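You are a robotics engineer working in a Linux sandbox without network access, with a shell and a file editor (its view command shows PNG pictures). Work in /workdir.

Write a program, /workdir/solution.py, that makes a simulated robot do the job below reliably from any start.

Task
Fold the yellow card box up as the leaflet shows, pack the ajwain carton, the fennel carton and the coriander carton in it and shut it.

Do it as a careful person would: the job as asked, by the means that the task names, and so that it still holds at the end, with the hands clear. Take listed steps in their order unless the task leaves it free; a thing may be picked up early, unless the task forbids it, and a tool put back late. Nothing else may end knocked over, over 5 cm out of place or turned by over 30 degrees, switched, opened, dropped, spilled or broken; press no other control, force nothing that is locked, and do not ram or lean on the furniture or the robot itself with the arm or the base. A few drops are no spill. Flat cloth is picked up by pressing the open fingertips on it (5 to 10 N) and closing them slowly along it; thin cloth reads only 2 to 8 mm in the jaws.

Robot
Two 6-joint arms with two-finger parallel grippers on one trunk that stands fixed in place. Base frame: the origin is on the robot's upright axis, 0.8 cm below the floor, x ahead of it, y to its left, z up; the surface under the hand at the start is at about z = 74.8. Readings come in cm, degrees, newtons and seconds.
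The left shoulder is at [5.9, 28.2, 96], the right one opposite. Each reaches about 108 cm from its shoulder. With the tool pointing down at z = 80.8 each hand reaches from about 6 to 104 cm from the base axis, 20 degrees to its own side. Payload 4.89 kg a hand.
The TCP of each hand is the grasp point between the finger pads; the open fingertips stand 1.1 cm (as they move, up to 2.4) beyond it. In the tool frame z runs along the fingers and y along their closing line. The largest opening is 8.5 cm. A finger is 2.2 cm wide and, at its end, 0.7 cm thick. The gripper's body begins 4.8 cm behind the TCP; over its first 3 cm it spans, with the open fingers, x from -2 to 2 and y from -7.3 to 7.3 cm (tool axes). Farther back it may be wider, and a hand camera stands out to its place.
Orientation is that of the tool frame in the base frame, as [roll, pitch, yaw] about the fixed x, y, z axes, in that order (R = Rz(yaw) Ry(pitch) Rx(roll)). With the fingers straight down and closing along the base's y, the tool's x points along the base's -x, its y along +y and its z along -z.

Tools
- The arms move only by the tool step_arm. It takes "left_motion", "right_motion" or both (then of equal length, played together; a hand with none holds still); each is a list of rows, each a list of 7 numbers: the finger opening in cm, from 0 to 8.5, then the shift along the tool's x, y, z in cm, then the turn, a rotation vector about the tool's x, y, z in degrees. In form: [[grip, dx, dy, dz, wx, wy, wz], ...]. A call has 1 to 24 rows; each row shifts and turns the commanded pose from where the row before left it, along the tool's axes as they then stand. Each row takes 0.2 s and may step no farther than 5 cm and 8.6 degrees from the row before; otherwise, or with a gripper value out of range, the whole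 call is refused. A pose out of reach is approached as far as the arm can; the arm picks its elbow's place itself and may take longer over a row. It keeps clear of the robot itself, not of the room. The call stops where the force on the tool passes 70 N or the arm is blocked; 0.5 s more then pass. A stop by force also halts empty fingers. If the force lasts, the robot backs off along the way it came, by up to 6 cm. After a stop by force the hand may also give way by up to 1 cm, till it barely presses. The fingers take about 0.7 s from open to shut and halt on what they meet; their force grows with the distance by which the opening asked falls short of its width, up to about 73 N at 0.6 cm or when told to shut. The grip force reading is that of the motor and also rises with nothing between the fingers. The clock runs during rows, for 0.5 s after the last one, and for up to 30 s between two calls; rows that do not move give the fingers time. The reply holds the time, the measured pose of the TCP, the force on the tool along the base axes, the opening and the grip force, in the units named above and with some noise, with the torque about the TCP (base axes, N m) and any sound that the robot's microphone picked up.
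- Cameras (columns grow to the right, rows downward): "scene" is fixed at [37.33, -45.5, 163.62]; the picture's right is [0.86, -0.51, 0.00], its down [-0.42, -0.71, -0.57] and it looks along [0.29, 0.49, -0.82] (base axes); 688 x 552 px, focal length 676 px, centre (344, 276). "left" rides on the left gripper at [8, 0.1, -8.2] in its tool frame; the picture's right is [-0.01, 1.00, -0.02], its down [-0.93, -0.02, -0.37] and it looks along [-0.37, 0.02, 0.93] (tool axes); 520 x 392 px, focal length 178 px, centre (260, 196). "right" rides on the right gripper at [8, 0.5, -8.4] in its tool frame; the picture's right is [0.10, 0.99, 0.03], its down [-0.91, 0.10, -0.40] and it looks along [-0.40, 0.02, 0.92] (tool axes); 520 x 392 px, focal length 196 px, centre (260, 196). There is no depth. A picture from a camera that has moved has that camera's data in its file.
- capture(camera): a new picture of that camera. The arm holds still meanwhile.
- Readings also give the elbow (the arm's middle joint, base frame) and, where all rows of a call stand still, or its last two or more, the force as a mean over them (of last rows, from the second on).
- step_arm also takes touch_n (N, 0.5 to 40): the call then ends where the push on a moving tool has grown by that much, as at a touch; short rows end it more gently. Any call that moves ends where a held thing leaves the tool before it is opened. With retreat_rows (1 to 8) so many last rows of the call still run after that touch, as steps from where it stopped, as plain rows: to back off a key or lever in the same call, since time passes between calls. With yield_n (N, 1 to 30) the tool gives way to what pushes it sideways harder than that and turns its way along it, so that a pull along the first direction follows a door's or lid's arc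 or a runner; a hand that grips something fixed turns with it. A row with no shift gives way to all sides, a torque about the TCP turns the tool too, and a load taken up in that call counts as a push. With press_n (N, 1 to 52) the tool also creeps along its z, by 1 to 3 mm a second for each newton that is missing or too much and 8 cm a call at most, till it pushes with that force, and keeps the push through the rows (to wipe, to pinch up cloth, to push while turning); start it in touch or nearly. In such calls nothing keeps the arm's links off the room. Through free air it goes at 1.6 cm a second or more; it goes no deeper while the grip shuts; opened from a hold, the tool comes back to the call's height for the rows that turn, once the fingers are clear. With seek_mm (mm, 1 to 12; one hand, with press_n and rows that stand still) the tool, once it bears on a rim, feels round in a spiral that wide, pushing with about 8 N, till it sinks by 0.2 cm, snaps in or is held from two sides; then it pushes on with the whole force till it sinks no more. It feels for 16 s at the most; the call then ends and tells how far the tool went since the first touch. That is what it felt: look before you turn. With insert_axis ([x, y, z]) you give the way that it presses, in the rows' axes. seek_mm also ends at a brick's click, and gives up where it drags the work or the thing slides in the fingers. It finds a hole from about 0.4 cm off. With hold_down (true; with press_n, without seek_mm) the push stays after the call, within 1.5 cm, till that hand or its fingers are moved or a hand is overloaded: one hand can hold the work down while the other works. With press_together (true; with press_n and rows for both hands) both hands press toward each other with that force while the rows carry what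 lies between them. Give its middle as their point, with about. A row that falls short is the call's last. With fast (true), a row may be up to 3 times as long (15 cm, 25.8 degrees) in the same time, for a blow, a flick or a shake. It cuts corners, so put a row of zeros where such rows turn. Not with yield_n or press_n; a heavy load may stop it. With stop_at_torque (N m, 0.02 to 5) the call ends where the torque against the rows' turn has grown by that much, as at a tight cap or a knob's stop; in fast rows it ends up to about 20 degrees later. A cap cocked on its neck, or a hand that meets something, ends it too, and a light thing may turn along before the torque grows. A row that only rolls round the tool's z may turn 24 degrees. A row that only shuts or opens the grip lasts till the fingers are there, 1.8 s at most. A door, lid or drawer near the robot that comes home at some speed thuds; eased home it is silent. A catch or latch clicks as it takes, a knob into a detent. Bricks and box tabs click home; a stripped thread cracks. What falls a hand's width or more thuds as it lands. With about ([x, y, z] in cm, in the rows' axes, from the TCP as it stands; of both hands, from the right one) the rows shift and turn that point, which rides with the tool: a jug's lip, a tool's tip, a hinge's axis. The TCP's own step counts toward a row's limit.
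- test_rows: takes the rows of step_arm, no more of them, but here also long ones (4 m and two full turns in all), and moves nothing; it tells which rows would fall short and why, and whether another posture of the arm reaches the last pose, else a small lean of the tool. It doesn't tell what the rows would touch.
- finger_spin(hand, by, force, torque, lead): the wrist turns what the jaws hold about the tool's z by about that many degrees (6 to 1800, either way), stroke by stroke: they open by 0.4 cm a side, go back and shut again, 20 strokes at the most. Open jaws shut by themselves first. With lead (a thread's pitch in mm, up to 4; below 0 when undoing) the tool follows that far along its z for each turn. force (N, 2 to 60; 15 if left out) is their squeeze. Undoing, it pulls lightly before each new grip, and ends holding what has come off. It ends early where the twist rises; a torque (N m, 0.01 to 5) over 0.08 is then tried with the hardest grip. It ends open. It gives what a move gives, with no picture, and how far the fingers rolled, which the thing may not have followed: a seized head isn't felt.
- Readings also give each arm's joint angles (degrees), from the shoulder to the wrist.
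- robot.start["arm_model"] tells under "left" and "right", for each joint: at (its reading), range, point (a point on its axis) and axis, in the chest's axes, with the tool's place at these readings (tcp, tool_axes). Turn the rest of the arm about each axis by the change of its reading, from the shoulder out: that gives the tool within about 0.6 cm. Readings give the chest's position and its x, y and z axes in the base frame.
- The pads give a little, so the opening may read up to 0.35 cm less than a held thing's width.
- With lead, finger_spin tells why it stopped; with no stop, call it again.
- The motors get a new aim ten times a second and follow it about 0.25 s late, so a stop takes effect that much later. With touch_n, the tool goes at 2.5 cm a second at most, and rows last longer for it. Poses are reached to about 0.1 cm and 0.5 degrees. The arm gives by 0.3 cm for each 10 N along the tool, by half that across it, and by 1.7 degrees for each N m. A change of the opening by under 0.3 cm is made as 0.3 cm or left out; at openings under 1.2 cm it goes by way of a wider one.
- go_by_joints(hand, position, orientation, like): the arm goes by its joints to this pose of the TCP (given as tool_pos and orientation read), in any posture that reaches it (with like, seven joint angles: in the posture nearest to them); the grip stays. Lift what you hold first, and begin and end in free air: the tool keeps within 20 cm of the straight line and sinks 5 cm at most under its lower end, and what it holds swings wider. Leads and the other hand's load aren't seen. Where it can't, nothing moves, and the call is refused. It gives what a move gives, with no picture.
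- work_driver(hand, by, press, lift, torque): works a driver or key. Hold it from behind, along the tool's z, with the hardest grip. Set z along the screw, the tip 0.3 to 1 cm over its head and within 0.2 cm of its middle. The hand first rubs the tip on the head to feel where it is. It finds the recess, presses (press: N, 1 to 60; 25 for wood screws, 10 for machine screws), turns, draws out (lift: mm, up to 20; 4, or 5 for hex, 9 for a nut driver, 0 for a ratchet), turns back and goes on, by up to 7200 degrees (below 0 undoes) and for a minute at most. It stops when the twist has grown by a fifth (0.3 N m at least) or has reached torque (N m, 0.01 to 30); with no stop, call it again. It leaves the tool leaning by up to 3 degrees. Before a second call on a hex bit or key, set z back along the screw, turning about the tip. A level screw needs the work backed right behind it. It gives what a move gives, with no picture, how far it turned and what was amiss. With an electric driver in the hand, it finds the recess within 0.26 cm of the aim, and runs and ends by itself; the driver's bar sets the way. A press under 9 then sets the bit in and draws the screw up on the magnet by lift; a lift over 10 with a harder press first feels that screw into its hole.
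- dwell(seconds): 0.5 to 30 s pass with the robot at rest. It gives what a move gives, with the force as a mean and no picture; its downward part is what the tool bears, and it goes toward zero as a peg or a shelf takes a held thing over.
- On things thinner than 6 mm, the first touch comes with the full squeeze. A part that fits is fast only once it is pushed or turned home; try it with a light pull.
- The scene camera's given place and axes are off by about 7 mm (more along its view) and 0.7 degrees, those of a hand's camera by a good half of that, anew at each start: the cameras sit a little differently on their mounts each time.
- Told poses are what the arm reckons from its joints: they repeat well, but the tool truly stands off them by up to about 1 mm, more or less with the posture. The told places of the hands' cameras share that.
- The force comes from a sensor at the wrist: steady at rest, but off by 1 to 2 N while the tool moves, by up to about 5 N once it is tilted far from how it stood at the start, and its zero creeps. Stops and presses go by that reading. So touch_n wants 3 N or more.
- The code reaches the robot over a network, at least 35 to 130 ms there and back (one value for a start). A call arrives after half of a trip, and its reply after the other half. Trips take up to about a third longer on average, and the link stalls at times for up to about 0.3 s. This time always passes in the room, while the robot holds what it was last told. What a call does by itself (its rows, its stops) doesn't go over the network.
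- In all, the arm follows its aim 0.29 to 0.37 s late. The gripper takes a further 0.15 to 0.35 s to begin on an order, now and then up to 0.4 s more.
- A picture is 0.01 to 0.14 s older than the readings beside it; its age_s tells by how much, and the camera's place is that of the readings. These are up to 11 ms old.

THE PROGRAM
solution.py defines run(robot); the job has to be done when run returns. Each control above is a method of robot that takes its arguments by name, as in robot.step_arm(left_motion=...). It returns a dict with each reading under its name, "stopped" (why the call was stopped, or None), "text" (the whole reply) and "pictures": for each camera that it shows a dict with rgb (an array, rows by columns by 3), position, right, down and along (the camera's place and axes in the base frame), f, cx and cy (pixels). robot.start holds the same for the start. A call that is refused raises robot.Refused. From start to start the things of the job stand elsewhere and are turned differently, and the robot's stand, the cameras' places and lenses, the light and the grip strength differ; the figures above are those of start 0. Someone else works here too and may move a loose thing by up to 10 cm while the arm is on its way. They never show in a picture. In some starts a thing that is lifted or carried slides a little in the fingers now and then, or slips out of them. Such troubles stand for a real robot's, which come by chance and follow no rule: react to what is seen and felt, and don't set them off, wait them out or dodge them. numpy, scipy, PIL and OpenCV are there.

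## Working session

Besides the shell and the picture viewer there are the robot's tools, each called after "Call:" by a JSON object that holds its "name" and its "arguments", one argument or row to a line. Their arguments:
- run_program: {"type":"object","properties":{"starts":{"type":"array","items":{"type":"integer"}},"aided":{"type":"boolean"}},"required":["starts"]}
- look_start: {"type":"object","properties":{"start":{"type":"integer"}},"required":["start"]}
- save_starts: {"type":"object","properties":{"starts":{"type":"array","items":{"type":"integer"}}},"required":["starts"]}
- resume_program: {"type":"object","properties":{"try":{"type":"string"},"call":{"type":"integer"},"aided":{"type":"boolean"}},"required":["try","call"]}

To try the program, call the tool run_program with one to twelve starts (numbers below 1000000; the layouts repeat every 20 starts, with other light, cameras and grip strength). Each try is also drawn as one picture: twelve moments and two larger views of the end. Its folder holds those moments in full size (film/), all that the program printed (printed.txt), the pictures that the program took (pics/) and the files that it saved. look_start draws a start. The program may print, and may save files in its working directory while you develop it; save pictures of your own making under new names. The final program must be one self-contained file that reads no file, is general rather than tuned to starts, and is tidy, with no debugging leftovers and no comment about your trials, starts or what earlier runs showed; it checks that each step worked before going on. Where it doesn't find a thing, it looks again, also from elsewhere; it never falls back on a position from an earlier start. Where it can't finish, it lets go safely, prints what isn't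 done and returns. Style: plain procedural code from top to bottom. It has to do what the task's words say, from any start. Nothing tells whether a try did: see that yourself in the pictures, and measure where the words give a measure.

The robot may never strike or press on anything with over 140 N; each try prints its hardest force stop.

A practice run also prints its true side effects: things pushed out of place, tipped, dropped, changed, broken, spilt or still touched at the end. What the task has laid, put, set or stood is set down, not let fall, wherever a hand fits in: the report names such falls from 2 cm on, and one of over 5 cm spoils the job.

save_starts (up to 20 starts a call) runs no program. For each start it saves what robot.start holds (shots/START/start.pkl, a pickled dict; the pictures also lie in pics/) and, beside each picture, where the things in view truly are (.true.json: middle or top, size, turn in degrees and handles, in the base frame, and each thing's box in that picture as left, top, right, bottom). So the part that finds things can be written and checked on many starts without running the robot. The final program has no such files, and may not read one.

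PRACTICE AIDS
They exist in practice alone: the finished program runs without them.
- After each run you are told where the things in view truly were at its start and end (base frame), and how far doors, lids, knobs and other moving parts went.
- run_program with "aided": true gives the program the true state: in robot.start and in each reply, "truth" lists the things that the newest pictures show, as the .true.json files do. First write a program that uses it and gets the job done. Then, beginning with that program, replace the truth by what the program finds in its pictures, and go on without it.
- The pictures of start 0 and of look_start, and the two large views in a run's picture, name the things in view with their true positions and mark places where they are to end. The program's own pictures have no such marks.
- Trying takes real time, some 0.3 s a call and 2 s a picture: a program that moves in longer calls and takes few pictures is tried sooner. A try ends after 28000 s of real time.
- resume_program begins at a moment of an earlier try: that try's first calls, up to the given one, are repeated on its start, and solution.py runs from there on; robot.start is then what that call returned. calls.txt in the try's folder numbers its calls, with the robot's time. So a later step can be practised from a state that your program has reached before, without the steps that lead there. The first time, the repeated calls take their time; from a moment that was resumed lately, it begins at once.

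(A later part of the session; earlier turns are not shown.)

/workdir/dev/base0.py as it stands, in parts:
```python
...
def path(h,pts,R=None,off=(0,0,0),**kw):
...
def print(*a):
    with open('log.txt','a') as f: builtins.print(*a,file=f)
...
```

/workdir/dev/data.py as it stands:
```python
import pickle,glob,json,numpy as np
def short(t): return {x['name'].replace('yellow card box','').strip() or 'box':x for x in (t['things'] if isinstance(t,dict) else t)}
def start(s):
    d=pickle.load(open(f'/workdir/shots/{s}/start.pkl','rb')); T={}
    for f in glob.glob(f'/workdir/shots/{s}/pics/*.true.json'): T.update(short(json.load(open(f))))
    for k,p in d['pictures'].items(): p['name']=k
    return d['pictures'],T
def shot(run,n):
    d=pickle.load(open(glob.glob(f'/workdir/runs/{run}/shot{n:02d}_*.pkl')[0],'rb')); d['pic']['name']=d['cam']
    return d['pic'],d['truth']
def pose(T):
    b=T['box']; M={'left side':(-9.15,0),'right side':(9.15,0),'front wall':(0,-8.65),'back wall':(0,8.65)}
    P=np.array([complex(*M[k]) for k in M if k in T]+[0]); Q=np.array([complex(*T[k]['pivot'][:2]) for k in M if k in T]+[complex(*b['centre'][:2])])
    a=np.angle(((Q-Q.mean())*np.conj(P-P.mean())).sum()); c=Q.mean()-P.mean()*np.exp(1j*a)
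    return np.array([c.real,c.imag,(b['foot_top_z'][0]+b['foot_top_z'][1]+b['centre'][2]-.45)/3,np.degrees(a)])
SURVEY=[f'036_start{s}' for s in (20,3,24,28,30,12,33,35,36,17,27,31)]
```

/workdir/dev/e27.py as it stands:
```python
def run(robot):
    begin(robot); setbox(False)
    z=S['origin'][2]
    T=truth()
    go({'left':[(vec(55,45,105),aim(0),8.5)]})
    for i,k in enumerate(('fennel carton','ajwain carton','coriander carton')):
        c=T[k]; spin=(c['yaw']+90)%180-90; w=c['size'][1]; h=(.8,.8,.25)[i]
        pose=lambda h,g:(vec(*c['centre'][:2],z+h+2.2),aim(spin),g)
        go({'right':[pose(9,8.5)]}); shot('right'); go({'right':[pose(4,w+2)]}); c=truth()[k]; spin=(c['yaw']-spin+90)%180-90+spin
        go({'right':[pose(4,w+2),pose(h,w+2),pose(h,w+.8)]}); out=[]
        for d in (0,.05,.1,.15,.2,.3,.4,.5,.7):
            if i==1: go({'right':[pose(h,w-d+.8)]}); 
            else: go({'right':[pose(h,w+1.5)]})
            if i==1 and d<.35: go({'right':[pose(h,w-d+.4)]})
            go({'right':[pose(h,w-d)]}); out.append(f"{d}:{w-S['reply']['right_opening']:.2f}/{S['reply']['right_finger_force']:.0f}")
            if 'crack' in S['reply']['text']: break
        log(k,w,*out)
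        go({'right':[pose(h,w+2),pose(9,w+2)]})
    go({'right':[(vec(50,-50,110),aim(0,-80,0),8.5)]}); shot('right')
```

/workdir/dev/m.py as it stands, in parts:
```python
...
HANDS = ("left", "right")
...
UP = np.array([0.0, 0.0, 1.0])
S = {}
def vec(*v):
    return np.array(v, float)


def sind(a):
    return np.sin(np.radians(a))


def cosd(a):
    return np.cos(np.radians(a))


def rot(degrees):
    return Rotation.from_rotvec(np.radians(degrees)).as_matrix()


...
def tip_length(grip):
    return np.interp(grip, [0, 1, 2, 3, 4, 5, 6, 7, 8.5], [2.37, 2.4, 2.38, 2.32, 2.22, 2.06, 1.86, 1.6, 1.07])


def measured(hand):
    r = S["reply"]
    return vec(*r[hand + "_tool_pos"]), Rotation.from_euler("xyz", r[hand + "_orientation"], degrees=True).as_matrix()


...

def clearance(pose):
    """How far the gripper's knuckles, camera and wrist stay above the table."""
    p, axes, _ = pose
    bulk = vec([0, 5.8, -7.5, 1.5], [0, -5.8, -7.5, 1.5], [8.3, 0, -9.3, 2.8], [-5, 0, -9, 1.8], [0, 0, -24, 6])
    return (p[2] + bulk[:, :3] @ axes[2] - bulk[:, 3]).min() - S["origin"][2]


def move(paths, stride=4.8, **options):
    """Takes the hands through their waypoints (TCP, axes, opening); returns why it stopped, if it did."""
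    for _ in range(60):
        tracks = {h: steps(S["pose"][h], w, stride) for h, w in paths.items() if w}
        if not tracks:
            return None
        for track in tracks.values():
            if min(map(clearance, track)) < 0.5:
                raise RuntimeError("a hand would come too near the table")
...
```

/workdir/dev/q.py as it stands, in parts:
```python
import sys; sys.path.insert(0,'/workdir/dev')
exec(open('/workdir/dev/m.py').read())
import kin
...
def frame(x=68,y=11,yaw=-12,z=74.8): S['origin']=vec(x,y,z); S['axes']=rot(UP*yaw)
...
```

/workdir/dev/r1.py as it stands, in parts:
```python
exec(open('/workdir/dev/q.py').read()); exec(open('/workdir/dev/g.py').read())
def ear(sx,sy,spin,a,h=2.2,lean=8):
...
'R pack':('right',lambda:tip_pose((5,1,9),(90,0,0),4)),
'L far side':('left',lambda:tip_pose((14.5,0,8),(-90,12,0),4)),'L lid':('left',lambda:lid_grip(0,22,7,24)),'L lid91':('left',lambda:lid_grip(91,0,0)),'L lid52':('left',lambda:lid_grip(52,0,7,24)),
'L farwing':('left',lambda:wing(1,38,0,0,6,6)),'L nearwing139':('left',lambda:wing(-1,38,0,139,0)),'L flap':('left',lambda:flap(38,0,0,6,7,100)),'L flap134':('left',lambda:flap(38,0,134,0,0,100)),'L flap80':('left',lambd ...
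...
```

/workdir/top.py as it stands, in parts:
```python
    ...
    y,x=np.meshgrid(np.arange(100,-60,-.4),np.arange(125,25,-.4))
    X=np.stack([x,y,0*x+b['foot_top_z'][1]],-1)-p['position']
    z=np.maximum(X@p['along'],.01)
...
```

View /workdir/v/a.png

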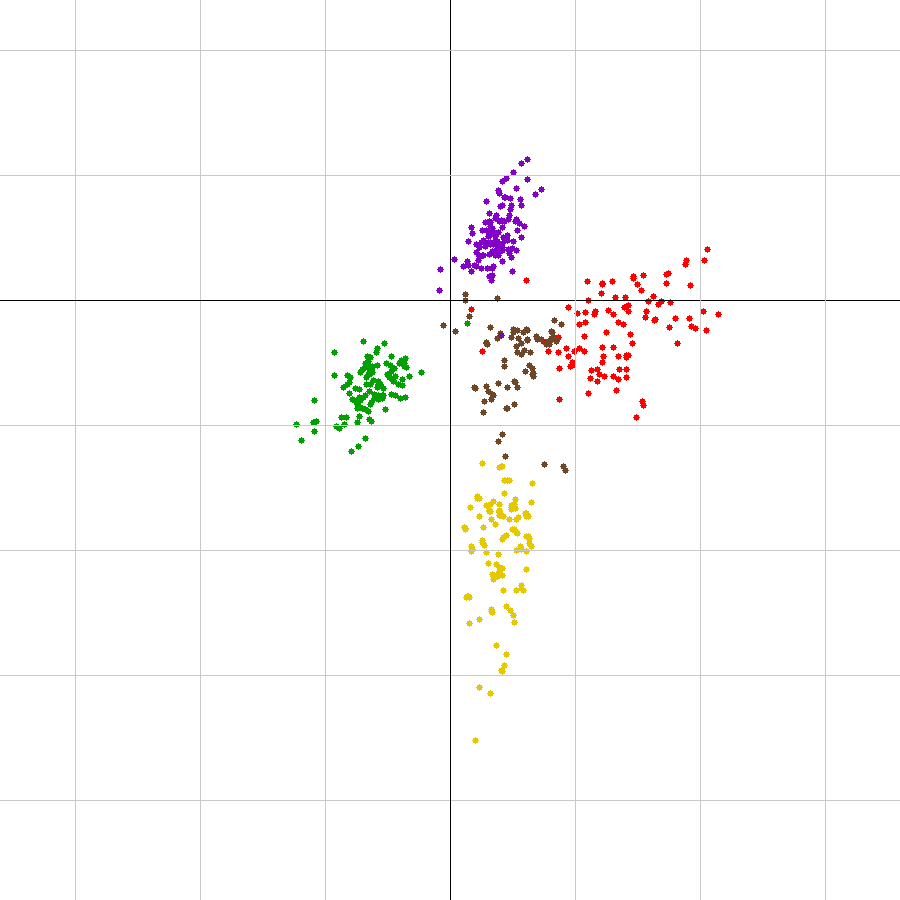

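```bash
cd /workdir && cat > dev/v.py <<'E'

# The blank, lying flat in its own frame: x across, y from the front wall to the lid.
# Each panel has its parent and its outline; the first two corners are the ends of its crease.
CARD = 0.3
PANELS = {
    "base": (None, [(9.15, -8.65), (9.15, 8.65), (-9.15, 8.65), (-9.15, -8.65)]),
    "front wall": ("base", [(9.15, -8.65), (-9.15, -8.65), (-9.15, -13.45), (9.15, -13.45)]),
    "wall top": ("front wall", [(9.15, -13.45), (-9.15, -13.45), (-9.15, -14.15), (9.15, -14.15)]),
    "inner wall": ("wall top", [(8.8, -14.15), (-8.8, -14.15), (-8.8, -18.75), (-6.9, -18.75), (-6.7, -19.05), (-3.5, -19.05),
                                (-3.3, -18.75), (3.3, -18.75), (3.5, -19.05), (6.7, -19.05), (6.9, -18.75), (8.8, -18.75)]),
    "back wall": ("base", [(-9.15, 8.65), (9.15, 8.65), (9.15, 13.45), (-9.15, 13.45)]),
    "lid": ("back wall", [(-8.7, 13.45), (8.7, 13.45), (8.7, 29.78), (-8.7, 29.78)]),
    "flap": ("lid", [(-8.0, 29.78), (8.0, 29.78), (7.1, 33.75), (-7.1, 33.75)]),
    "far side": ("base", [(9.15, 8.32), (9.15, -8.32), (13.95, -8.32), (13.95, 8.32)]),
    "far front ear": ("far side", [(13.7, -8.32), (9.4, -8.32), (9.4, -14.3), (13.0, -14.3), (13.7, -12.3)]),
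    "far back ear": ("far side", [(9.4, 8.32), (13.7, 8.32), (13.7, 11.9), (13.0, 13.87), (9.4, 13.87)]),
    "far wing": ("lid", [(8.7, 28.85), (8.7, 13.89), (9.55, 14.17), (10.2, 14.73), (11.25, 15.95), (12.55, 18.35), (12.55, 27.45)]),
}
for name, (parent, outline) in list(PANELS.items()):
    if name.startswith("far"):
        PANELS[name.replace("far", "near")] = (parent.replace("far", "near"), [(-x, y) for x, y in outline[1::-1] + outline[:1:-1]])
CREASES = list(PANELS)[1:]
# Each thing stands out from the table by one colour channel against another.
CHANNELS = {"box": (1, 2), "ajwain": (2, 1), "fennel": (1, 0), "coriander": (0, 1)}
CARTONS = list(CHANNELS)[1:]
MOUNT = {(hand, k): spread for hand in HANDS for k, spread in enumerate((0.4, 0.4, 0.6, 0.5, 0.5, 0.5))}
CELL = 0.5
GRID = np.stack(np.meshgrid(np.arange(20, 115, CELL), np.arange(-75, 85, CELL), indexing="ij"), -1)


def view(picture, name):
    """A picture made ready for measuring."""
    rgb = cv2.GaussianBlur(np.asarray(picture["rgb"], np.float32), (0, 0), 0.7)
    return dict(name=name, rgb=rgb, position=vec(*picture["position"]), f=picture["f"], centre=vec(picture["cx"], picture["cy"]),
                axes=np.column_stack([picture["right"], picture["down"], picture["along"]]))


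def shade(shot, thing):
    """How much each pixel has the thing's colour."""
    if thing not in shot:
        more, less = (shot["rgb"][..., k] for k in CHANNELS[thing])
        shot[thing] = (more - less) / 100 if thing == "box" else 2 * (more - less) / (more + less + 60)
    return shot[thing]


def camera(shot, state):
    off = vec(*(state.get((shot["name"], k), S["mount"].get((shot["name"], k), 0)) for k in range(6)))
    return shot["position"] + shot["axes"] @ off[:3], shot["axes"] @ rot(off[3:])


def project(shot, points, state={}):
    eye, axes = camera(shot, state)
    p = (points - eye) @ axes
    return shot["centre"] + shot["f"] * p[..., :2] / np.maximum(p[..., 2:], 0.5)


def sample(image, pixels):
    """The picture's values at a table of pixels; NaN outside it."""
    pixels = pixels.astype(np.float32)
    values = cv2.remap(image, pixels[..., 0], pixels[..., 1], cv2.INTER_LINEAR)
    values[((pixels < 1) | (pixels > vec(*image.shape[1::-1]) - 2)).any(-1)] = np.nan
    return values


def panels(state):
    """The middle plane of each panel in the box frame: its corners and the normal of its inner face."""
    placed, out = {None: (np.eye(3), UP * CARD / 2)}, {}
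    for name, (parent, outline) in PANELS.items():
        corners = np.c_[outline, np.zeros(len(outline))]
        turn, shift = placed[parent]
        if parent and state[name]:
            fold = rot(np.sign(corners[1] - corners[0]) * state[name])
            turn, shift = turn @ fold, shift + turn @ (corners[0] - fold @ corners[0])
        placed[name] = turn, shift
        out[name] = corners @ turn.T + shift, turn[:, 2]
    return out


def faces(state, eye):
    """The thing's faces that are turned to the eye, in the base frame."""
    origin, axes = vec(state["x"], state["y"], state["z"]), rot(UP * state["yaw"])
    eye = (eye - origin) @ axes
    if state["thing"] == "box":
        out = [corners + normal * np.sign((eye - corners[0]) @ normal) * CARD / 2 for corners, normal in panels(state).values()]
    else:
        half = vec(state["length"], state["width"], state["height"]) / 2
        square = vec([1, -1, -1], [1, 1, -1], [1, 1, 1], [1, -1, 1])
        out = [np.roll(square, k, 1) * half * np.sign(eye) + UP * half[2] for k in range(3)]
    return [origin + face @ axes.T for face in out]


def face_at(shot, state, outlines, pixels):
    """Which of the faces shows at each pixel; -1 for none."""
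    eye, axes = camera(shot, state)
    rays = np.c_[(pixels - shot["centre"]) / shot["f"], np.ones(len(pixels))] @ axes.T
    nearest, depth = np.full(len(pixels), -1), np.full(len(pixels), np.inf)
    for k, face in enumerate(outlines):
        u = face[1] - face[0]
        normal = np.cross(u, face[2] - face[1])
        plane = np.c_[u, np.cross(normal, u)]
        far = (face[0] - eye) @ normal / (rays @ normal + 1e-12)
        a = (face - eye) @ plane - (rays * far[:, None] @ plane)[:, None]
        b = np.roll(a, 1, 1)
        crossings = ((a[..., 1] > 0) != (b[..., 1] > 0)) & ((a[..., 0] * b[..., 1] > a[..., 1] * b[..., 0]) == (b[..., 1] > a[..., 1]))
        hit = (crossings.sum(1) % 2 == 1) & (far > 0) & (far < depth)
        nearest[hit], depth[hit] = k, far[hit]
    return nearest


def edge_points(shot, state):
    """Points on the edges that should show in a picture, as weights on the faces' corners, with their outward normals there."""
    outlines = faces(state, shot["position"])
    corners = np.vstack(outlines)
    rows, first = [], 0
    for k, face in enumerate(outlines):
        for i, length in enumerate(np.linalg.norm(np.roll(face, -1, 0) - face, axis=1)):
            n = int(length / 0.6)
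            rows += [(k, first + i, first + (i + 1) % len(face), k > 0 and i > 0, (t + 0.5) / n) for t in range(n)]
        first += len(face)
    rows = np.array(rows)
    face, start, end, cut = rows[:, :4].T.astype(int)
    weights = np.eye(first)[start] * (1 - rows[:, 4:]) + np.eye(first)[end] * rows[:, 4:]
    pixels = project(shot, weights @ corners, state)
    along = project(shot, weights @ corners + 0.01 * (corners[end] - corners[start]), state) - pixels
    normals = along[:, ::-1] * (1, -1) / (np.linalg.norm(along, axis=1, keepdims=True) + 1e-9)
    one, other = face_at(shot, state, outlines, np.vstack([pixels - 2.5 * normals, pixels + 2.5 * normals])).reshape(2, -1)
    normals[one != face] *= -1
    beyond = np.where(one == face, other, one)
    shows = beyond < 0
    if state["thing"] == "box":
        parents = np.array([list(PANELS).index(parent or "base") for parent, _ in PANELS.values()])
        raised = (weights @ corners)[:, 2] > state["z"] + 1.5
        shows |= (cut > 0) & raised & (parents[beyond] != face)
    keep = shows & ((one == face) != (other == face)) & (abs(pixels / shot["centre"] - 1) < 0.97).all(1)
    return weights[keep], pixels[keep], normals[keep], face[keep], beyond[keep] >= 0


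def edge_steps(shot, thing, pixels, normals, within, reach):
    """The fall of the thing's colour across each edge point, at each whole pixel up to reach from it."""
    line = pixels[:, None] + np.arange(-reach - 1, reach + 2)[:, None] * normals[:, None]
    across = normals[:, None, ::-1] * (1.5, -1.5)
    falls = [sample(shade(shot, thing), line + k * across) for k in (-1, 0, 1)]
    falls = np.nan_to_num([f[:, :-2] - f[:, 2:] for f in falls])
    return np.where(within[:, None], abs(falls.mean(0)), falls.mean(0)) - falls.std(0)


def find_edges(shot, state, reach):
    weights, pixels, normals, face, within = edge_points(shot, state)
    if not len(face):
        return weights, pixels, normals, np.zeros(0), np.zeros(0), face
    falls = edge_steps(shot, state["thing"], pixels, normals, within, reach + 1)
    offsets = np.arange(-reach, reach + 1)
    best = (falls[:, 1:-1] * (1 - 0.5 * (offsets / reach) ** 2)).argmax(1)
    before, peak, after = (falls[np.arange(len(best)), best + k] for k in range(3))
    off = offsets[best] + np.clip((after - before) / 2 / np.maximum(2 * peak - before - after, 1e-6), -0.5, 0.5)
    trust = np.clip(peak / 0.06 - 0.4, 0, 1) * (peak >= np.maximum(before, after))
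    return weights, pixels + off[:, None] * normals, normals, trust, off, face


def fit(shots, state, spreads, reaches=(12, 6, 3, 2)):
    """Moves the given values of the state, each within about its spread, till the thing's edges lie on those in the pictures."""
    keys, spread = list(spreads), vec(*spreads.values())
    prior = vec(*(state[k] if k in state else S["mount"][k] for k in keys))
    change = np.zeros(len(keys))

    def changed(by):
        return {**state, **dict(zip(keys, prior + by * spread))}

    def misses(by):
        moved = changed(by)
        return np.concatenate([((project(shot, weights @ np.vstack(faces(moved, shot["position"])), moved) - targets) * normals).sum(1)
                               for shot, (weights, targets, normals, *_) in zip(shots, found)])

    for reach in reaches:
        found = [find_edges(shot, changed(change), reach) for shot in shots]
        trust = np.concatenate([f[3] for f in found])
        miss = misses(change)
        slopes = np.column_stack([(misses(change + 1e-4 * unit) - miss) / 1e-4 for unit in np.eye(len(keys))])
        step = np.zeros(len(keys))
        for scale in np.geomspace(reach / 1.5, 0.25 + reach / 8, 8):
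            weighted = slopes.T * trust / (1 + ((miss + slopes @ step) / scale) ** 2) ** 2 / (2 + reach)
            step = -np.linalg.solve(weighted @ slopes + np.eye(len(keys)), weighted @ miss + change)
        change += step
    return changed(change)


def agreement(shots, state, parts=None):
    """The share of the thing's edges, or of those of some panels, that the pictures show where the state has them."""
    hits = []
    for shot in shots:
        *_, trust, off, face = find_edges(shot, state, 3)
        chosen = np.isin(face, [list(PANELS).index(p) for p in parts]) if parts else face >= 0
        hits += list((trust * (abs(off) < 1.3))[chosen])
    return sum(hits) / (len(hits) + 3)


def plan_view(shot, image, height):
    return sample(image, project(shot, np.dstack([GRID, np.full(GRID.shape[:2], height)])))


def search(shots, state, count=2):
    """The likeliest places and turns of a thing anywhere on the table."""
    box = state["thing"] == "box"
    height = state["z"] + (CARD if box else state["height"])
    plans = np.array([plan_view(shot, shade(shot, state["thing"]), height) for shot in shots])
    plan = np.clip(np.nan_to_num(plans).max(0), 0, None)
    size = 80 if box else 16
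    outlines = faces({**state, "x": 0, "y": 0, "yaw": 0}, vec(1, 1, 1000))
    best = []
    for yaw in range(-180, 180 if box else 0, 6):
        inside = np.zeros((2 * size + 1, 2 * size + 1), np.float32)
        for face in outlines:
            cv2.fillPoly(inside, [np.round((face @ rot(UP * yaw).T)[:, 1::-1] / CELL + size).astype(np.int32)], 1)
        rim = cv2.dilate(inside, cv2.getStructuringElement(cv2.MORPH_ELLIPSE, (11, 11) if box else (7, 7))) - inside
        score = cv2.filter2D(plan, -1, inside / inside.sum() - rim / rim.sum(), borderType=cv2.BORDER_REPLICATE)
        x, y = GRID.reshape(-1, 2)[score.argmax()]
        best.append((score.max(), {**state, "x": x, "y": y, "yaw": yaw}))
    peaks = [b for k, b in enumerate(best) if b[0] >= max(best[k - 1][0], best[(k + 1) % len(best)][0])]
    return [b[1] for b in sorted(peaks, key=lambda b: -b[0])[:count]]
E
cat > dev/vt.py <<'E'
import sys,time; sys.path.insert(0,'/workdir/dev')
import data
exec(open('/workdir/dev/m.py').read()); exec(open('/workdir/dev/v.py').read())
np.set_printoptions(suppress=True,linewidth=200,precision=2)
def reset(): S['mount']={k:0. for k in MOUNT}
reset()
FLAT=dict(thing='box',x=0,y=0,z=74.,yaw=0,**{k:0. for k in CREASES})
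V=lambda p:view(p,p['name'])
P4=lambda s:vec(s['x'],s['y'],s['z'],s['yaw'])
def err(s,T): e=P4(s)-data.pose(T); e[3]=(e[3]+180)%360-180; return e
NAMES={'far side':'right side','near side':'left side','flap':'lid flap','far wing':'right lid wing','near wing':'left lid wing'}
def tname(k): return NAMES.get(k,k.replace('far','right').replace('near','left'))
def draw(shot,states,k=2):
    im=cv2.resize(np.clip(shot['rgb'][:,:,::-1],0,255).astype(np.uint8),None,fx=k,fy=k,interpolation=cv2.INTER_CUBIC)
    for st in states:
        w,t,n,trust,off,face=find_edges(shot,st,3)
        for p,tr,o in zip(t-off[:,None]*n,trust,off): cv2.circle(im,tuple((((p+.5)*k-.5)*16).astype(int).tolist()),20,(0,255,0) if tr*(abs(o)<1.3)>.5 else (255,0,255),-1,cv2.LINE_AA,4)
    return im
def sheet(ims,k=2):
    while len(ims)%k: ims.append(ims[0]*0)
    cv2.imwrite('/workdir/v/a.png',np.vstack([np.hstack(ims[i:i+k]) for i in range(0,len(ims),k)]))
E
cat > dev/t1.py <<'E'
exec(open('/workdir/dev/vt.py').read())
for s in range(40):
    P,T=data.start(s); sh=[V(P['left']),V(P['right'])]; t=time.time()
    c=search(sh,FLAT); t1=time.time()
    f=[fit(sh,k,dict(x=3,y=3,z=2,yaw=6)) for k in c]; a=[agreement(sh[:1],k) for k in f]
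    print(s,err(f[0],T),np.array(a),f'{t1-t:.2f} {time.time()-t1:.2f}')
E
python3 dev/t1.py
```

```text
0 [-0.44  0.51 -0.66  0.2 ] [0.86 0.27] 0.20 0.13
1 [-0.56 -0.28 -0.    0.49] [0.87 0.27] 0.19 0.12
2 [-0.43 -0.76  0.09 -0.36] [0.86 0.31] 0.19 0.12
3 [-0.36 -0.47  0.    0.24] [0.75 0.28] 0.19 0.12
4 [ 0.12 -0.21 -0.54 -0.32] [0.49 0.13] 0.19 0.12
5 [-0.86 -0.12  0.65  0.09] [0.93 0.26] 0.19 0.12
6 [-0.32  0.49 -0.13  0.58] [0.8 0.2] 0.19 0.12
7 [-0.59 -0.52 -0.2  -0.25] [0.57 0.31] 0.18 0.11
8 [-0.28 -0.08  0.16  0.39] [0.75 0.27] 0.18 0.12
9 [-0.14 -0.32 -0.09  0.33] [0.78 0.22] 0.19 0.12
10 [ 0.29 -0.44 -0.5  -0.  ] [0.89 0.23] 0.19 0.12
11 [-0.33  0.34  0.5   0.36] [0.86 0.29] 0.19 0.12
12 [ 0.07 -0.34 -0.2  -0.18] [0.61 0.3 ] 0.19 0.12
13 [-0.24  0.2   0.61  1.08] [0.54 0.13] 0.19 0.12
14 [-1.11  0.17  0.1  -0.57] [0.79 0.22] 0.19 0.12
15 [-0.31 -0.36  0.96  0.  ] [0.9  0.24] 0.19 0.12
16 [-0.1  -0.22 -0.3   0.36] [0.8  0.29] 0.19 0.12
17 [-0.41  0.7   0.53  0.11] [0.38 0.25] 0.19 0.12
18 [-0.04 -0.63  0.08  0.37] [0.82 0.24] 0.19 0.12
19 [ 0.07 -0.25 -0.4  -0.04] [0.79 0.27] 0.19 0.12
20 [ 0.11  0.33 -0.3  -0.25] [0.84 0.25] 0.19 0.12
21 [-0.31  0.09  0.86  0.25] [0.85 0.21] 0.19 0.13
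22 [-0.5  -0.47  0.8  -0.24] [0.77 0.28] 0.19 0.12
23 [-0.39  0.2  -0.41  0.05] [0.77 0.24] 0.19 0.12
24 [ 0.07 -0.25 -0.7   0.01] [0.88 0.2 ] 0.19 0.12
25 [0.03 0.26 0.19 0.24] [0.85 0.26] 0.19 0.12
26 [-0.3  -0.19  0.01  0.31] [0.84 0.26] 0.19 0.12
27 [-0.13  0.34 -0.22  0.5 ] [0.74 0.26] 0.19 0.12
28 [ 0.06  0.3  -0.17  0.19] [0.46 0.22] 0.19 0.12
29 [-0.08 -0.11 -0.73 -0.22] [0.74 0.27] 0.19 0.12
30 [-0.52 -0.69 -0.33  0.18] [0.72 0.09] 0.20 0.13
31 [ 0.41 -0.8   0.55 -0.4 ] [0.67 0.19] 0.19 0.12
32 [-0.37 -0.42  0.47 -0.22] [0.88 0.29] 0.19 0.12
33 [-0.06  0.04  0.33  0.13] [0.7  0.26] 0.19 0.12
34 [ 0.78  0.37 -0.41 -0.67] [0.82 0.27] 0.19 0.12
35 [-0.35 -0.06 -0.62  0.59] [0.57 0.27] 0.19 0.12
36 [-0.39 -0.11 -0.12  0.6 ] [0.73 0.26] 0.19 0.12
37 [-0.49  0.21  0.34 -0.12] [0.75 0.24] 0.19 0.12
38 [-0.19  0.08 -0.28 -0.19] [0.75 0.23] 0.19 0.12
39 [-0.03  0.05  0.09  0.1 ] [0.76 0.32] 0.19 0.13
```

```bash
cd /workdir && cat > dev/t2.py <<'E'
exec(open('/workdir/dev/vt.py').read())
R=[];ims=[];cal={}
for r in data.SURVEY:
    reset(); D=[data.shot(r,n) for n in range(1,11)]; sh=[V(p) for p,T in D]; T=D[0][1]; t=time.time()
    st=fit(sh[:6],search(sh[:6],FLAT)[0],dict(x=3,y=3,z=2,yaw=6))
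    s0=fit(sh[:6],st,dict(x=3,y=3,z=2,yaw=6)|MOUNT,(8,5,3,2,2))
    st['z']=data.pose(T)[2]
    s1=fit(sh[:6],st,dict(x=3,y=3,yaw=6)|MOUNT,(8,5,3,2,2)); S['mount']={k:s1.pop(k) for k in MOUNT}; cal[r]=(S['mount'],s1)
    out=[]
    for i in (8,9):
        s2=fit([sh[i]],search([sh[i]],s1)[0],dict(x=3,y=3,yaw=6)); out+=[err(s2,D[i][1])[[0,1,3]],round(agreement([sh[i]],s2),2)]
        s3=fit([sh[i]],s2,{k:v for k,v in MOUNT.items() if k[0]=='left'},(4,3,2))
        w,tg,n,trust,off,face=find_edges(sh[i],s3,4); loc=w@np.vstack([c for c,_ in panels(s3).values()])
        X=w@np.vstack(faces(s3,sh[i]['position'])); eye,ax=camera(sh[i],s3)
        ray=np.c_[(tg-sh[i]['centre'])/sh[i]['f'],np.ones(len(tg))]@ax.T; Y=eye+ray*((X[:,2]-eye[2])/ray[:,2])[:,None]
        R.append(np.c_[loc[:,:2],((Y-X)@rot(UP*s3['yaw']))[:,:2],trust,(tg-sh[i]['centre'])/sh[i]['f'],n,off])
    ims.append(draw(sh[9],[s2]))
    print(r[4:],err(s0,T),err(s1,T)[[0,1,3]],*out,np.array(list(S['mount'].values()))[:6],f'{time.time()-t:.1f}')
import pickle; pickle.dump(cal,open('dev/cal.pkl','wb'))
R=np.vstack(R); R=R[R[:,4]>.8]
rad=np.linalg.norm(R[:,5:7],axis=1); c=(R[:,5:7]*R[:,7:9]).sum(1)/rad
for a in np.arange(0,1.8,.2):
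    m=(rad>a)&(rad<a+.2)&(abs(c)>.7); print(f'{a:.1f}',m.sum(),np.median(R[m,9]*np.sign(c[m])).round(2) if m.any() else '',end=' | ')
im=np.full((900,1700,3),255,np.uint8)
for key in np.unique(R[:,:2].round(2),axis=0):
    m=(abs(R[:,:2]-key)<.01).all(1); d=np.median(R[m,2:4],axis=0)
    P=lambda p:(int(620+p[1]*30),int(450+p[0]*30))
    cv2.circle(im,P(key),2,(0,0,0),-1); cv2.line(im,P(key),P(key+10*d),(0,0,255),1)
cv2.imwrite('v/b.png',im); sheet(ims[:4])
E
python3 dev/t2.py
```

```text
start20 [ 0.04  0.04 -0.12 -0.11] [ 0.04  0.04 -0.1 ] [-0.05  0.21 -0.4 ] 0.71 [ 0.25  0.04 -0.66] 0.7 [-0.11 -0.07 -0.29 -0.2  -0.2  -0.25] 1.5
start3 [-0.11  0.07 -0.32  0.05] [-0.11  0.06  0.02] [0.05 0.1  0.25] 0.72 [  -1.6     8.75 -176.08] 0.18 [ 0.44  0.15  0.03 -0.03  0.04 -0.03] 1.5
start24 [ 0.04  0.02 -0.54  0.02] [0.04 0.   0.02] [-0.01 -0.03  0.27] 0.74 [-0.03 -0.07  0.13] 0.77 [ 0.12  0.13 -0.73 -0.24  0.08  0.11] 1.5
start28 [ 0.01  0.05 -0.42  0.05] [0.01 0.04 0.04] [ 0.09  0.09 -0.02] 0.76 [ 0.04  0.06 -0.12] 0.78 [-0.26  0.41 -0.34 -0.46 -0.   -0.24] 1.5
start30 [-0.03  0.01  0.22  0.04] [0.01 0.01 0.02] [0.04 0.27 0.18] 0.6 [  -2.09   11.7  -176.21] 0.18 [ 0.49  0.45 -0.03 -0.07  0.2  -0.11] 1.5
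start12 [-0.09 -0.04  0.02 -0.02] [-0.08 -0.05 -0.03] [0.06 0.12 0.26] 0.44 [0.01 0.16 0.02] 0.69 [ 0.31  0.25  0.05  0.1  -0.09 -0.05] 1.5
start33 [-0.11 -0.11  0.38 -0.1 ] [-0.11 -0.11 -0.1 ] [-0.07  0.06 -0.37] 0.73 [ 0.08 -0.1  -0.33] 0.79 [ 0.02 -0.   -0.09 -0.12  0.2   0.01] 1.5
start35 [-0.02  0.08 -0.06 -0.08] [-0.04  0.1  -0.06] [-0.13 -0.1   0.34] 0.54 [0.18 0.14 0.15] 0.77 [ 0.17  0.25  0.3  -0.02 -0.52  0.06] 1.5
start36 [-0.21  0.02 -0.28  0.09] [-0.22  0.01  0.09] [-0.08  0.06 -0.18] 0.79 [ 0.01 -0.02 -0.48] 0.71 [ 0.3   0.1   0.01 -0.36 -0.17  0.33] 1.4
start17 [-0.03  0.06 -0.09 -0.11] [-0.04  0.06 -0.11] [-0.11 -0.07 -0.07] 0.75 [0.19 0.15 0.22] 0.69 [ 0.01  0.23 -0.11 -0.14 -0.06  0.14] 1.4
start27 [ 0.04  0.08 -0.12  0.23] [0.04 0.08 0.23] [-0.05  0.12 -0.05] 0.69 [ 0.17  0.01 -0.  ] 0.76 [-0.13  0.39 -0.05  0.17 -0.12  0.09] 1.5
start31 [-0.    0.    0.11 -0.1 ] [-0.    0.   -0.11] [ 0.04 -0.04  0.02] 0.79 [ 0.06  0.16 -0.19] 0.73 [ 0.12 -0.35  0.27  0.31  0.52  0.23] 1.5
0.0 0  | 0.2 136 0.0 | 0.4 922 -0.02 | 0.6 1019 -0.02 | 0.8 326 -0.0 | 1.0 155 -0.0 | 1.2 93 -0.02 | 1.4 30 0.05 | 1.6 12 -0.15 | 
```

View /workdir/v/b.png

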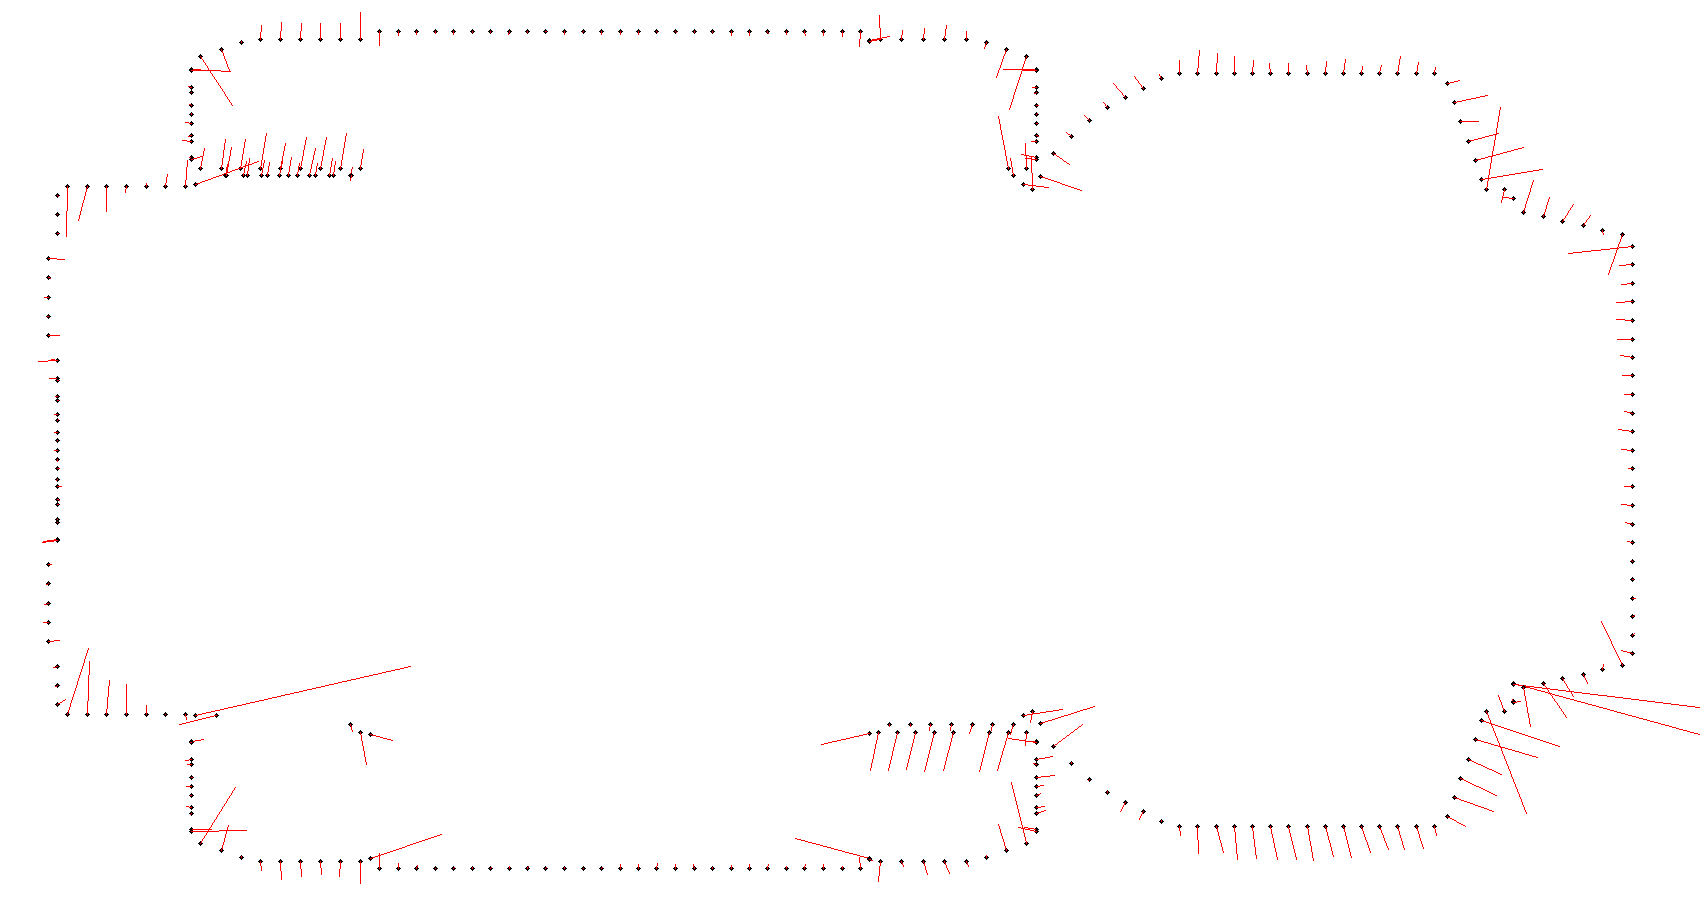

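```bash
cd /workdir && python3 - <<'E'
s=open('dev/v.py').read()
a=s.index('    "inner wall"'); b=s.index('}\nfor name')
s=s[:a]+'''    "inner wall": ("wall top", [(8.85, -14.15), (-8.85, -14.15), (-8.62, -18.75), (-6.9, -18.75), (-6.7, -19.05), (-3.5, -19.05),
                                (-3.3, -18.75), (3.3, -18.75), (3.5, -19.05), (6.7, -19.05), (6.9, -18.75), (8.62, -18.75)]),
    "back wall": ("base", [(-9.15, 8.65), (9.15, 8.65), (9.15, 13.45), (-9.15, 13.45)]),
    "lid": ("back wall", [(-8.7, 13.45), (8.7, 13.45), (8.7, 29.78), (-8.7, 29.78)]),
    "flap": ("lid", [(-8.17, 29.78), (8.17, 29.78), (7.03, 33.71), (-7.03, 33.71)]),
    "far side": ("base", [(9.15, 8.32), (9.15, -8.32), (13.95, -8.32), (13.95, 8.32)]),
    "far front ear": ("far side", [(13.77, -8.32), (9.5, -8.32), (9.5, -14.3), (12.8, -14.3), (13.77, -12.3)]),
    "far back ear": ("far side", [(9.5, 8.32), (13.77, 8.32), (13.77, 11.9), (12.8, 13.87), (9.5, 13.87)]),
    "far wing": ("lid", [(8.7, 29.12), (8.7, 13.89), (9.55, 14.2), (10.2, 14.75), (11.25, 15.92), (12.64, 18.45), (12.64, 27.47)]),
'''+s[b:]
s=s.replace('''def view(picture, name):
    """A picture made ready for measuring."""''','''def view(name, picture):
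    """A hand camera's picture, made ready for measuring."""''')
s=s.replace('''picture["along"]]))
''','''picture["along"]]),
                hands=np.vstack([hand_spheres((*measured(h), opening(h))) for h in HANDS]))


def hidden(shot, points):
    """Which of the points lie behind a hand in the picture."""
    rays, centres = points - shot["position"], shot["hands"][:, :3] - shot["position"]
    far = np.linalg.norm(rays, axis=-1, keepdims=True)
    ahead = rays / far @ centres.T
    tangent = (centres ** 2).sum(1) - shot["hands"][:, 3] ** 2
    return ((tangent > 0) & (ahead > 0) & (ahead < far) & (ahead ** 2 > tangent)).any(-1)
''')
s=s.replace("    keep = shows &","    shows &= ~hidden(shot, weights @ corners)\n    keep = shows &")
s=s.replace('''    return sample(image, project(shot, np.dstack([GRID, np.full(GRID.shape[:2], height)])))
''','''    """A picture's values as seen from above, on GRID at that height; NaN where it doesn't show them."""
    points = np.dstack([GRID, np.full(GRID.shape[:2], height)])
    return np.where(hidden(shot, points), np.nan, sample(image, project(shot, points)))
''')
s+='''

def find_border(falls, centre, headings, distances, half_length):
    """The straight line at which the wood's colour ends, as its outward direction and its distance from the base's origin."""
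    best = -np.inf, None, None
    for heading in headings:
        out, along = vec(cosd(heading), sind(heading)), vec(-sind(heading), cosd(heading))
        spots = centre + distances[:, None, None] * out + np.arange(-half_length, half_length)[:, None] * along
        score = 0
        for plan in falls:
            warmth = sample(plan, (spots - GRID[0, 0])[..., ::-1] / CELL)
            fall = np.minimum(warmth[:-6] - warmth[6:], 1.5 * (warmth[2:-4] - warmth[4:-2]))
            score += np.clip(np.nan_to_num(fall), -0.1, 0.15).sum(1)
        if score.max() > best[0]:
            best = score.max(), out, centre @ out + distances[score.argmax() + 3]
    return best[1:]


def survey_table(shots):
    """Finds the table's front edge, its right end and the foot of the leaflet."""
    box = S["box"]
    covered = np.zeros(GRID.shape[:2], np.uint8)
    for thing in (box, *S["cartons"].values()):
        for face in faces(thing, vec(0, 0, 1000)):
            cv2.fillPoly(covered, [np.round((face[:, :2] - GRID[0, 0])[:, ::-1] / CELL).astype(np.int32)], 1)
    covered = cv2.dilate(covered, np.ones((5, 5), np.uint8))
    plans = []
    for shot in shots:
        red, blue = shot["rgb"][..., 0], shot["rgb"][..., 2]
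        plans.append(np.where(covered, np.nan, plan_view(shot, (red - blue) / (red + blue + 60), box["z"])))
    middle = (vec(box["x"], box["y"], 0) + rot(UP * box["yaw"]) @ vec(0, 7, 0))[:2]
    S["front"] = find_border(plans, vec(60, 5), range(155, 206), np.arange(-10, 36, CELL), 40)
    heading = np.degrees(np.arctan2(*-S["front"][0][::-1]))
    S["leaflet"] = find_border(plans, middle, heading + np.arange(-20, 21), np.arange(8, 55, CELL), 18)
    S["end"] = find_border(plans, vec(70, 0), heading + np.arange(-92, -87), np.arange(15, 72, CELL), 25)
'''
open('dev/v.py','w').write(s)
m=open('dev/m.py').read()
a=m.index('def clearance'); b=m.index('def move')
m=m[:a]+'''def opening(hand):
    return float(np.clip(S["reply"][hand + "_opening"], 0, 8.5))


def hand_spheres(pose):
    """Balls (centre and radius) that cover a hand: first its two fingers, then knuckles, body, camera and wrist."""
    p, axes, grip = pose
    tip = tip_length(grip)
    finger = [(grip / 2 + 0.4, tip - 0.8, 1.35), (grip / 2 + 0.6, tip - 2.7, 1.5), (grip / 2 + 1.8, tip - 4.8, 1.9),
              (grip / 4 + 3.8, tip / 2 - 6, 1.6), (5.8, -7.5, 1.5), (grip / 4 + 1, -5, 2)]
    balls = vec(*[(0, side * y, z, r) for y, z, r in finger for side in (1, -1)], (0, 0, -9.5, 4.2), (0, 0, -14, 4.2),
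                (0, 0, -19, 4.2), (0, 0, -24, 6), (8.3, 0, -9.3, 2.8), (-5, 0, -9, 1.8))
    return np.c_[p + balls[:, :3] @ axes.T, balls[:, 3]]


def clearance(pose):
    """How far the gripper's knuckles, camera and wrist stay above the table."""
    balls = hand_spheres(pose)[8:]
    return (balls[:, 2] - balls[:, 3]).min() - S["origin"][2]


'''+m[b:]
open('dev/m.py','w').write(m)
d=open('dev/data.py').read()
d=d.replace("p['name']=k","p['name']=k; p['reply']=d").replace("d['pic']['name']=d['cam']","d['pic']['name']=d['cam']; d['pic']['reply']=d['reply']")
open('dev/data.py','w').write(d)
t=open('dev/vt.py').read()
t=t.replace("V=lambda p:view(p,p['name'])","def V(p): S['reply']=p['reply']; return view(p['name'],p)")
open('dev/vt.py','w').write(t)
E
cat > dev/t3.py <<'E'
exec(open('/workdir/dev/vt.py').read())
ims=[]
def plan(sh):
    z=S['box']['z']; im=np.nan_to_num(np.nanmedian([np.dstack([plan_view(s,s['rgb'][...,k].copy(),z) for k in (2,1,0)]) for s in sh],axis=0)).astype(np.uint8)
    for k in ('front','leaflet','end'): im[(abs(GRID@S[k][0]-S[k][1])<.25)&((GRID.sum(-1)//3)%2==0)]=(0,255,0)
    for c in S['cartons'].values(): im[np.linalg.norm(GRID-(c['x'],c['y']),axis=-1)<1]=(255,255,0)
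    return cv2.resize(im[::-1,::-1],None,fx=1.5,fy=1.5)
import warnings; warnings.simplefilter('ignore')
for r in data.SURVEY:
    reset(); D=[data.shot(r,n) for n in range(1,11)]; sh=[V(p) for p,T in D]; T=D[0][1]; t=time.time()
    for p,TT in D[1:6]: T=T|TT
    st=fit(sh[:6],search(sh[:6],FLAT)[0],dict(x=3,y=3,z=2,yaw=6)); st['z']=data.pose(T)[2]
    s1=fit(sh[:6],st,dict(x=3,y=3,yaw=6)|MOUNT,(8,5,3,2,2)); S['mount']={k:s1.pop(k) for k in MOUNT}; S['box']=s1
    S['cartons']={}; out=[]
    for k in CARTONS:
        c=dict(thing=k,z=s1['z'],length=9.6,width=4,height=2.2)
        c=fit(sh[:6],search(sh[:6],c)[0],dict(x=1,y=1,yaw=6,length=.6,width=.3,height=.2),(5,3,2,2)); S['cartons'][k]=c; u=T[k+' carton']
        out+=[vec(c['x']-u['centre'][0],c['y']-u['centre'][1],(c['yaw']-u['yaw']+90)%180-90,c['width']-u['size'][1],c['height']-u['size'][2],agreement(sh[:6],c))]
    survey_table(sh[:6]); print(r[4:],err(s1,T)[[0,1,3]],*out,f'{time.time()-t:.1f}'); ims.append(plan(sh[:6]))
sheet(ims,4)
E
python3 dev/t3.py
```

```text
start20 [ 0.07  0.04 -0.12] [-1.78  2.72 -1.65  0.14 -0.04  0.48] [-1.22  2.82 -1.6   0.21 -0.02  0.31] [ 0.01  0.02  0.13  0.22 -0.01  0.82] 1.6
start3 [-0.1   0.08  0.  ] [ 0.73  3.16  1.79  0.1  -0.18  0.38] [-0.16  0.15  0.36  0.09 -0.19  0.79] [-2.71 -1.37 -5.12  0.11 -0.14  0.35] 1.5
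start24 [-0.    0.01  0.07] [ 1.77  1.3  24.93  0.19 -0.09  0.13] [ 0.3   2.72 12.2   0.18 -0.11  0.19] [ 0.99  2.95 -0.2   0.19 -0.09  0.2 ] 1.6
start28 [0.02 0.05 0.04] [-1.81  2.44 -0.99  0.4  -0.21  0.49] [-0.    0.03  1.07  0.24 -0.21  0.83] [ 0.07  0.12 -0.19  0.4  -0.15  0.72] 1.5
start30 [-0.01  0.04 -0.01] [-2.37  2.62  4.07 -0.12  0.1   0.27] [ 1.04 -2.65 -0.98 -0.03  0.08  0.41] [-0.6  -2.08 -0.37  0.15  0.11  0.46] 1.5
start12 [-0.05 -0.03 -0.01] [-2.08 -1.25  0.08 -0.21  0.14  0.32] [ 1.82 -1.58 -2.29 -0.26  0.09  0.3 ] [-2.09 -1.57  2.   -0.12  0.12  0.37] 1.5
start33 [-0.1  -0.09 -0.07] [-1.83  2.37 -0.75  0.22 -0.01  0.57] [-0.15 -0.03 -0.68  0.02 -0.05  0.81] [-1.7   2.21  9.5  -0.04 -0.07  0.22] 1.5
start35 [-0.    0.1  -0.06] [-0.04  0.17 -0.91  0.27  0.04  0.87] [ 0.1   0.2   0.27  0.15 -0.06  0.83] [ 1.02  3.54 25.23  0.1   0.    0.23] 1.5
start36 [-0.18  0.03  0.09] [-0.1   0.01  0.51  0.21  0.06  0.82] [ 0.06  0.03 -1.56  0.15  0.05  0.68] [ 0.36 -3.05 -1.7   0.23  0.1   0.38] 1.5
start17 [-0.03  0.07 -0.05] [0.57 3.26 2.15 0.25 0.02 0.49] [ 0.51  3.19  1.49  0.14 -0.04  0.53] [2.   2.66 2.09 0.23 0.   0.42] 1.6
start27 [0.04 0.09 0.2 ] [-0.22  2.01  0.33 -0.3   0.05  0.27] [ 0.19  0.08  0.15 -0.15  0.14  0.84] [-0.25  3.29  5.96 -0.29  0.1   0.26] 1.5
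start31 [-0.   -0.01 -0.01] [-0.17 -0.1  -0.27  0.28  0.01  0.78] [ 0.55  1.38  0.78  0.11 -0.11  0.5 ] [  1.72  -0.23 -31.19   0.17  -0.1    0.11] 1.6
```

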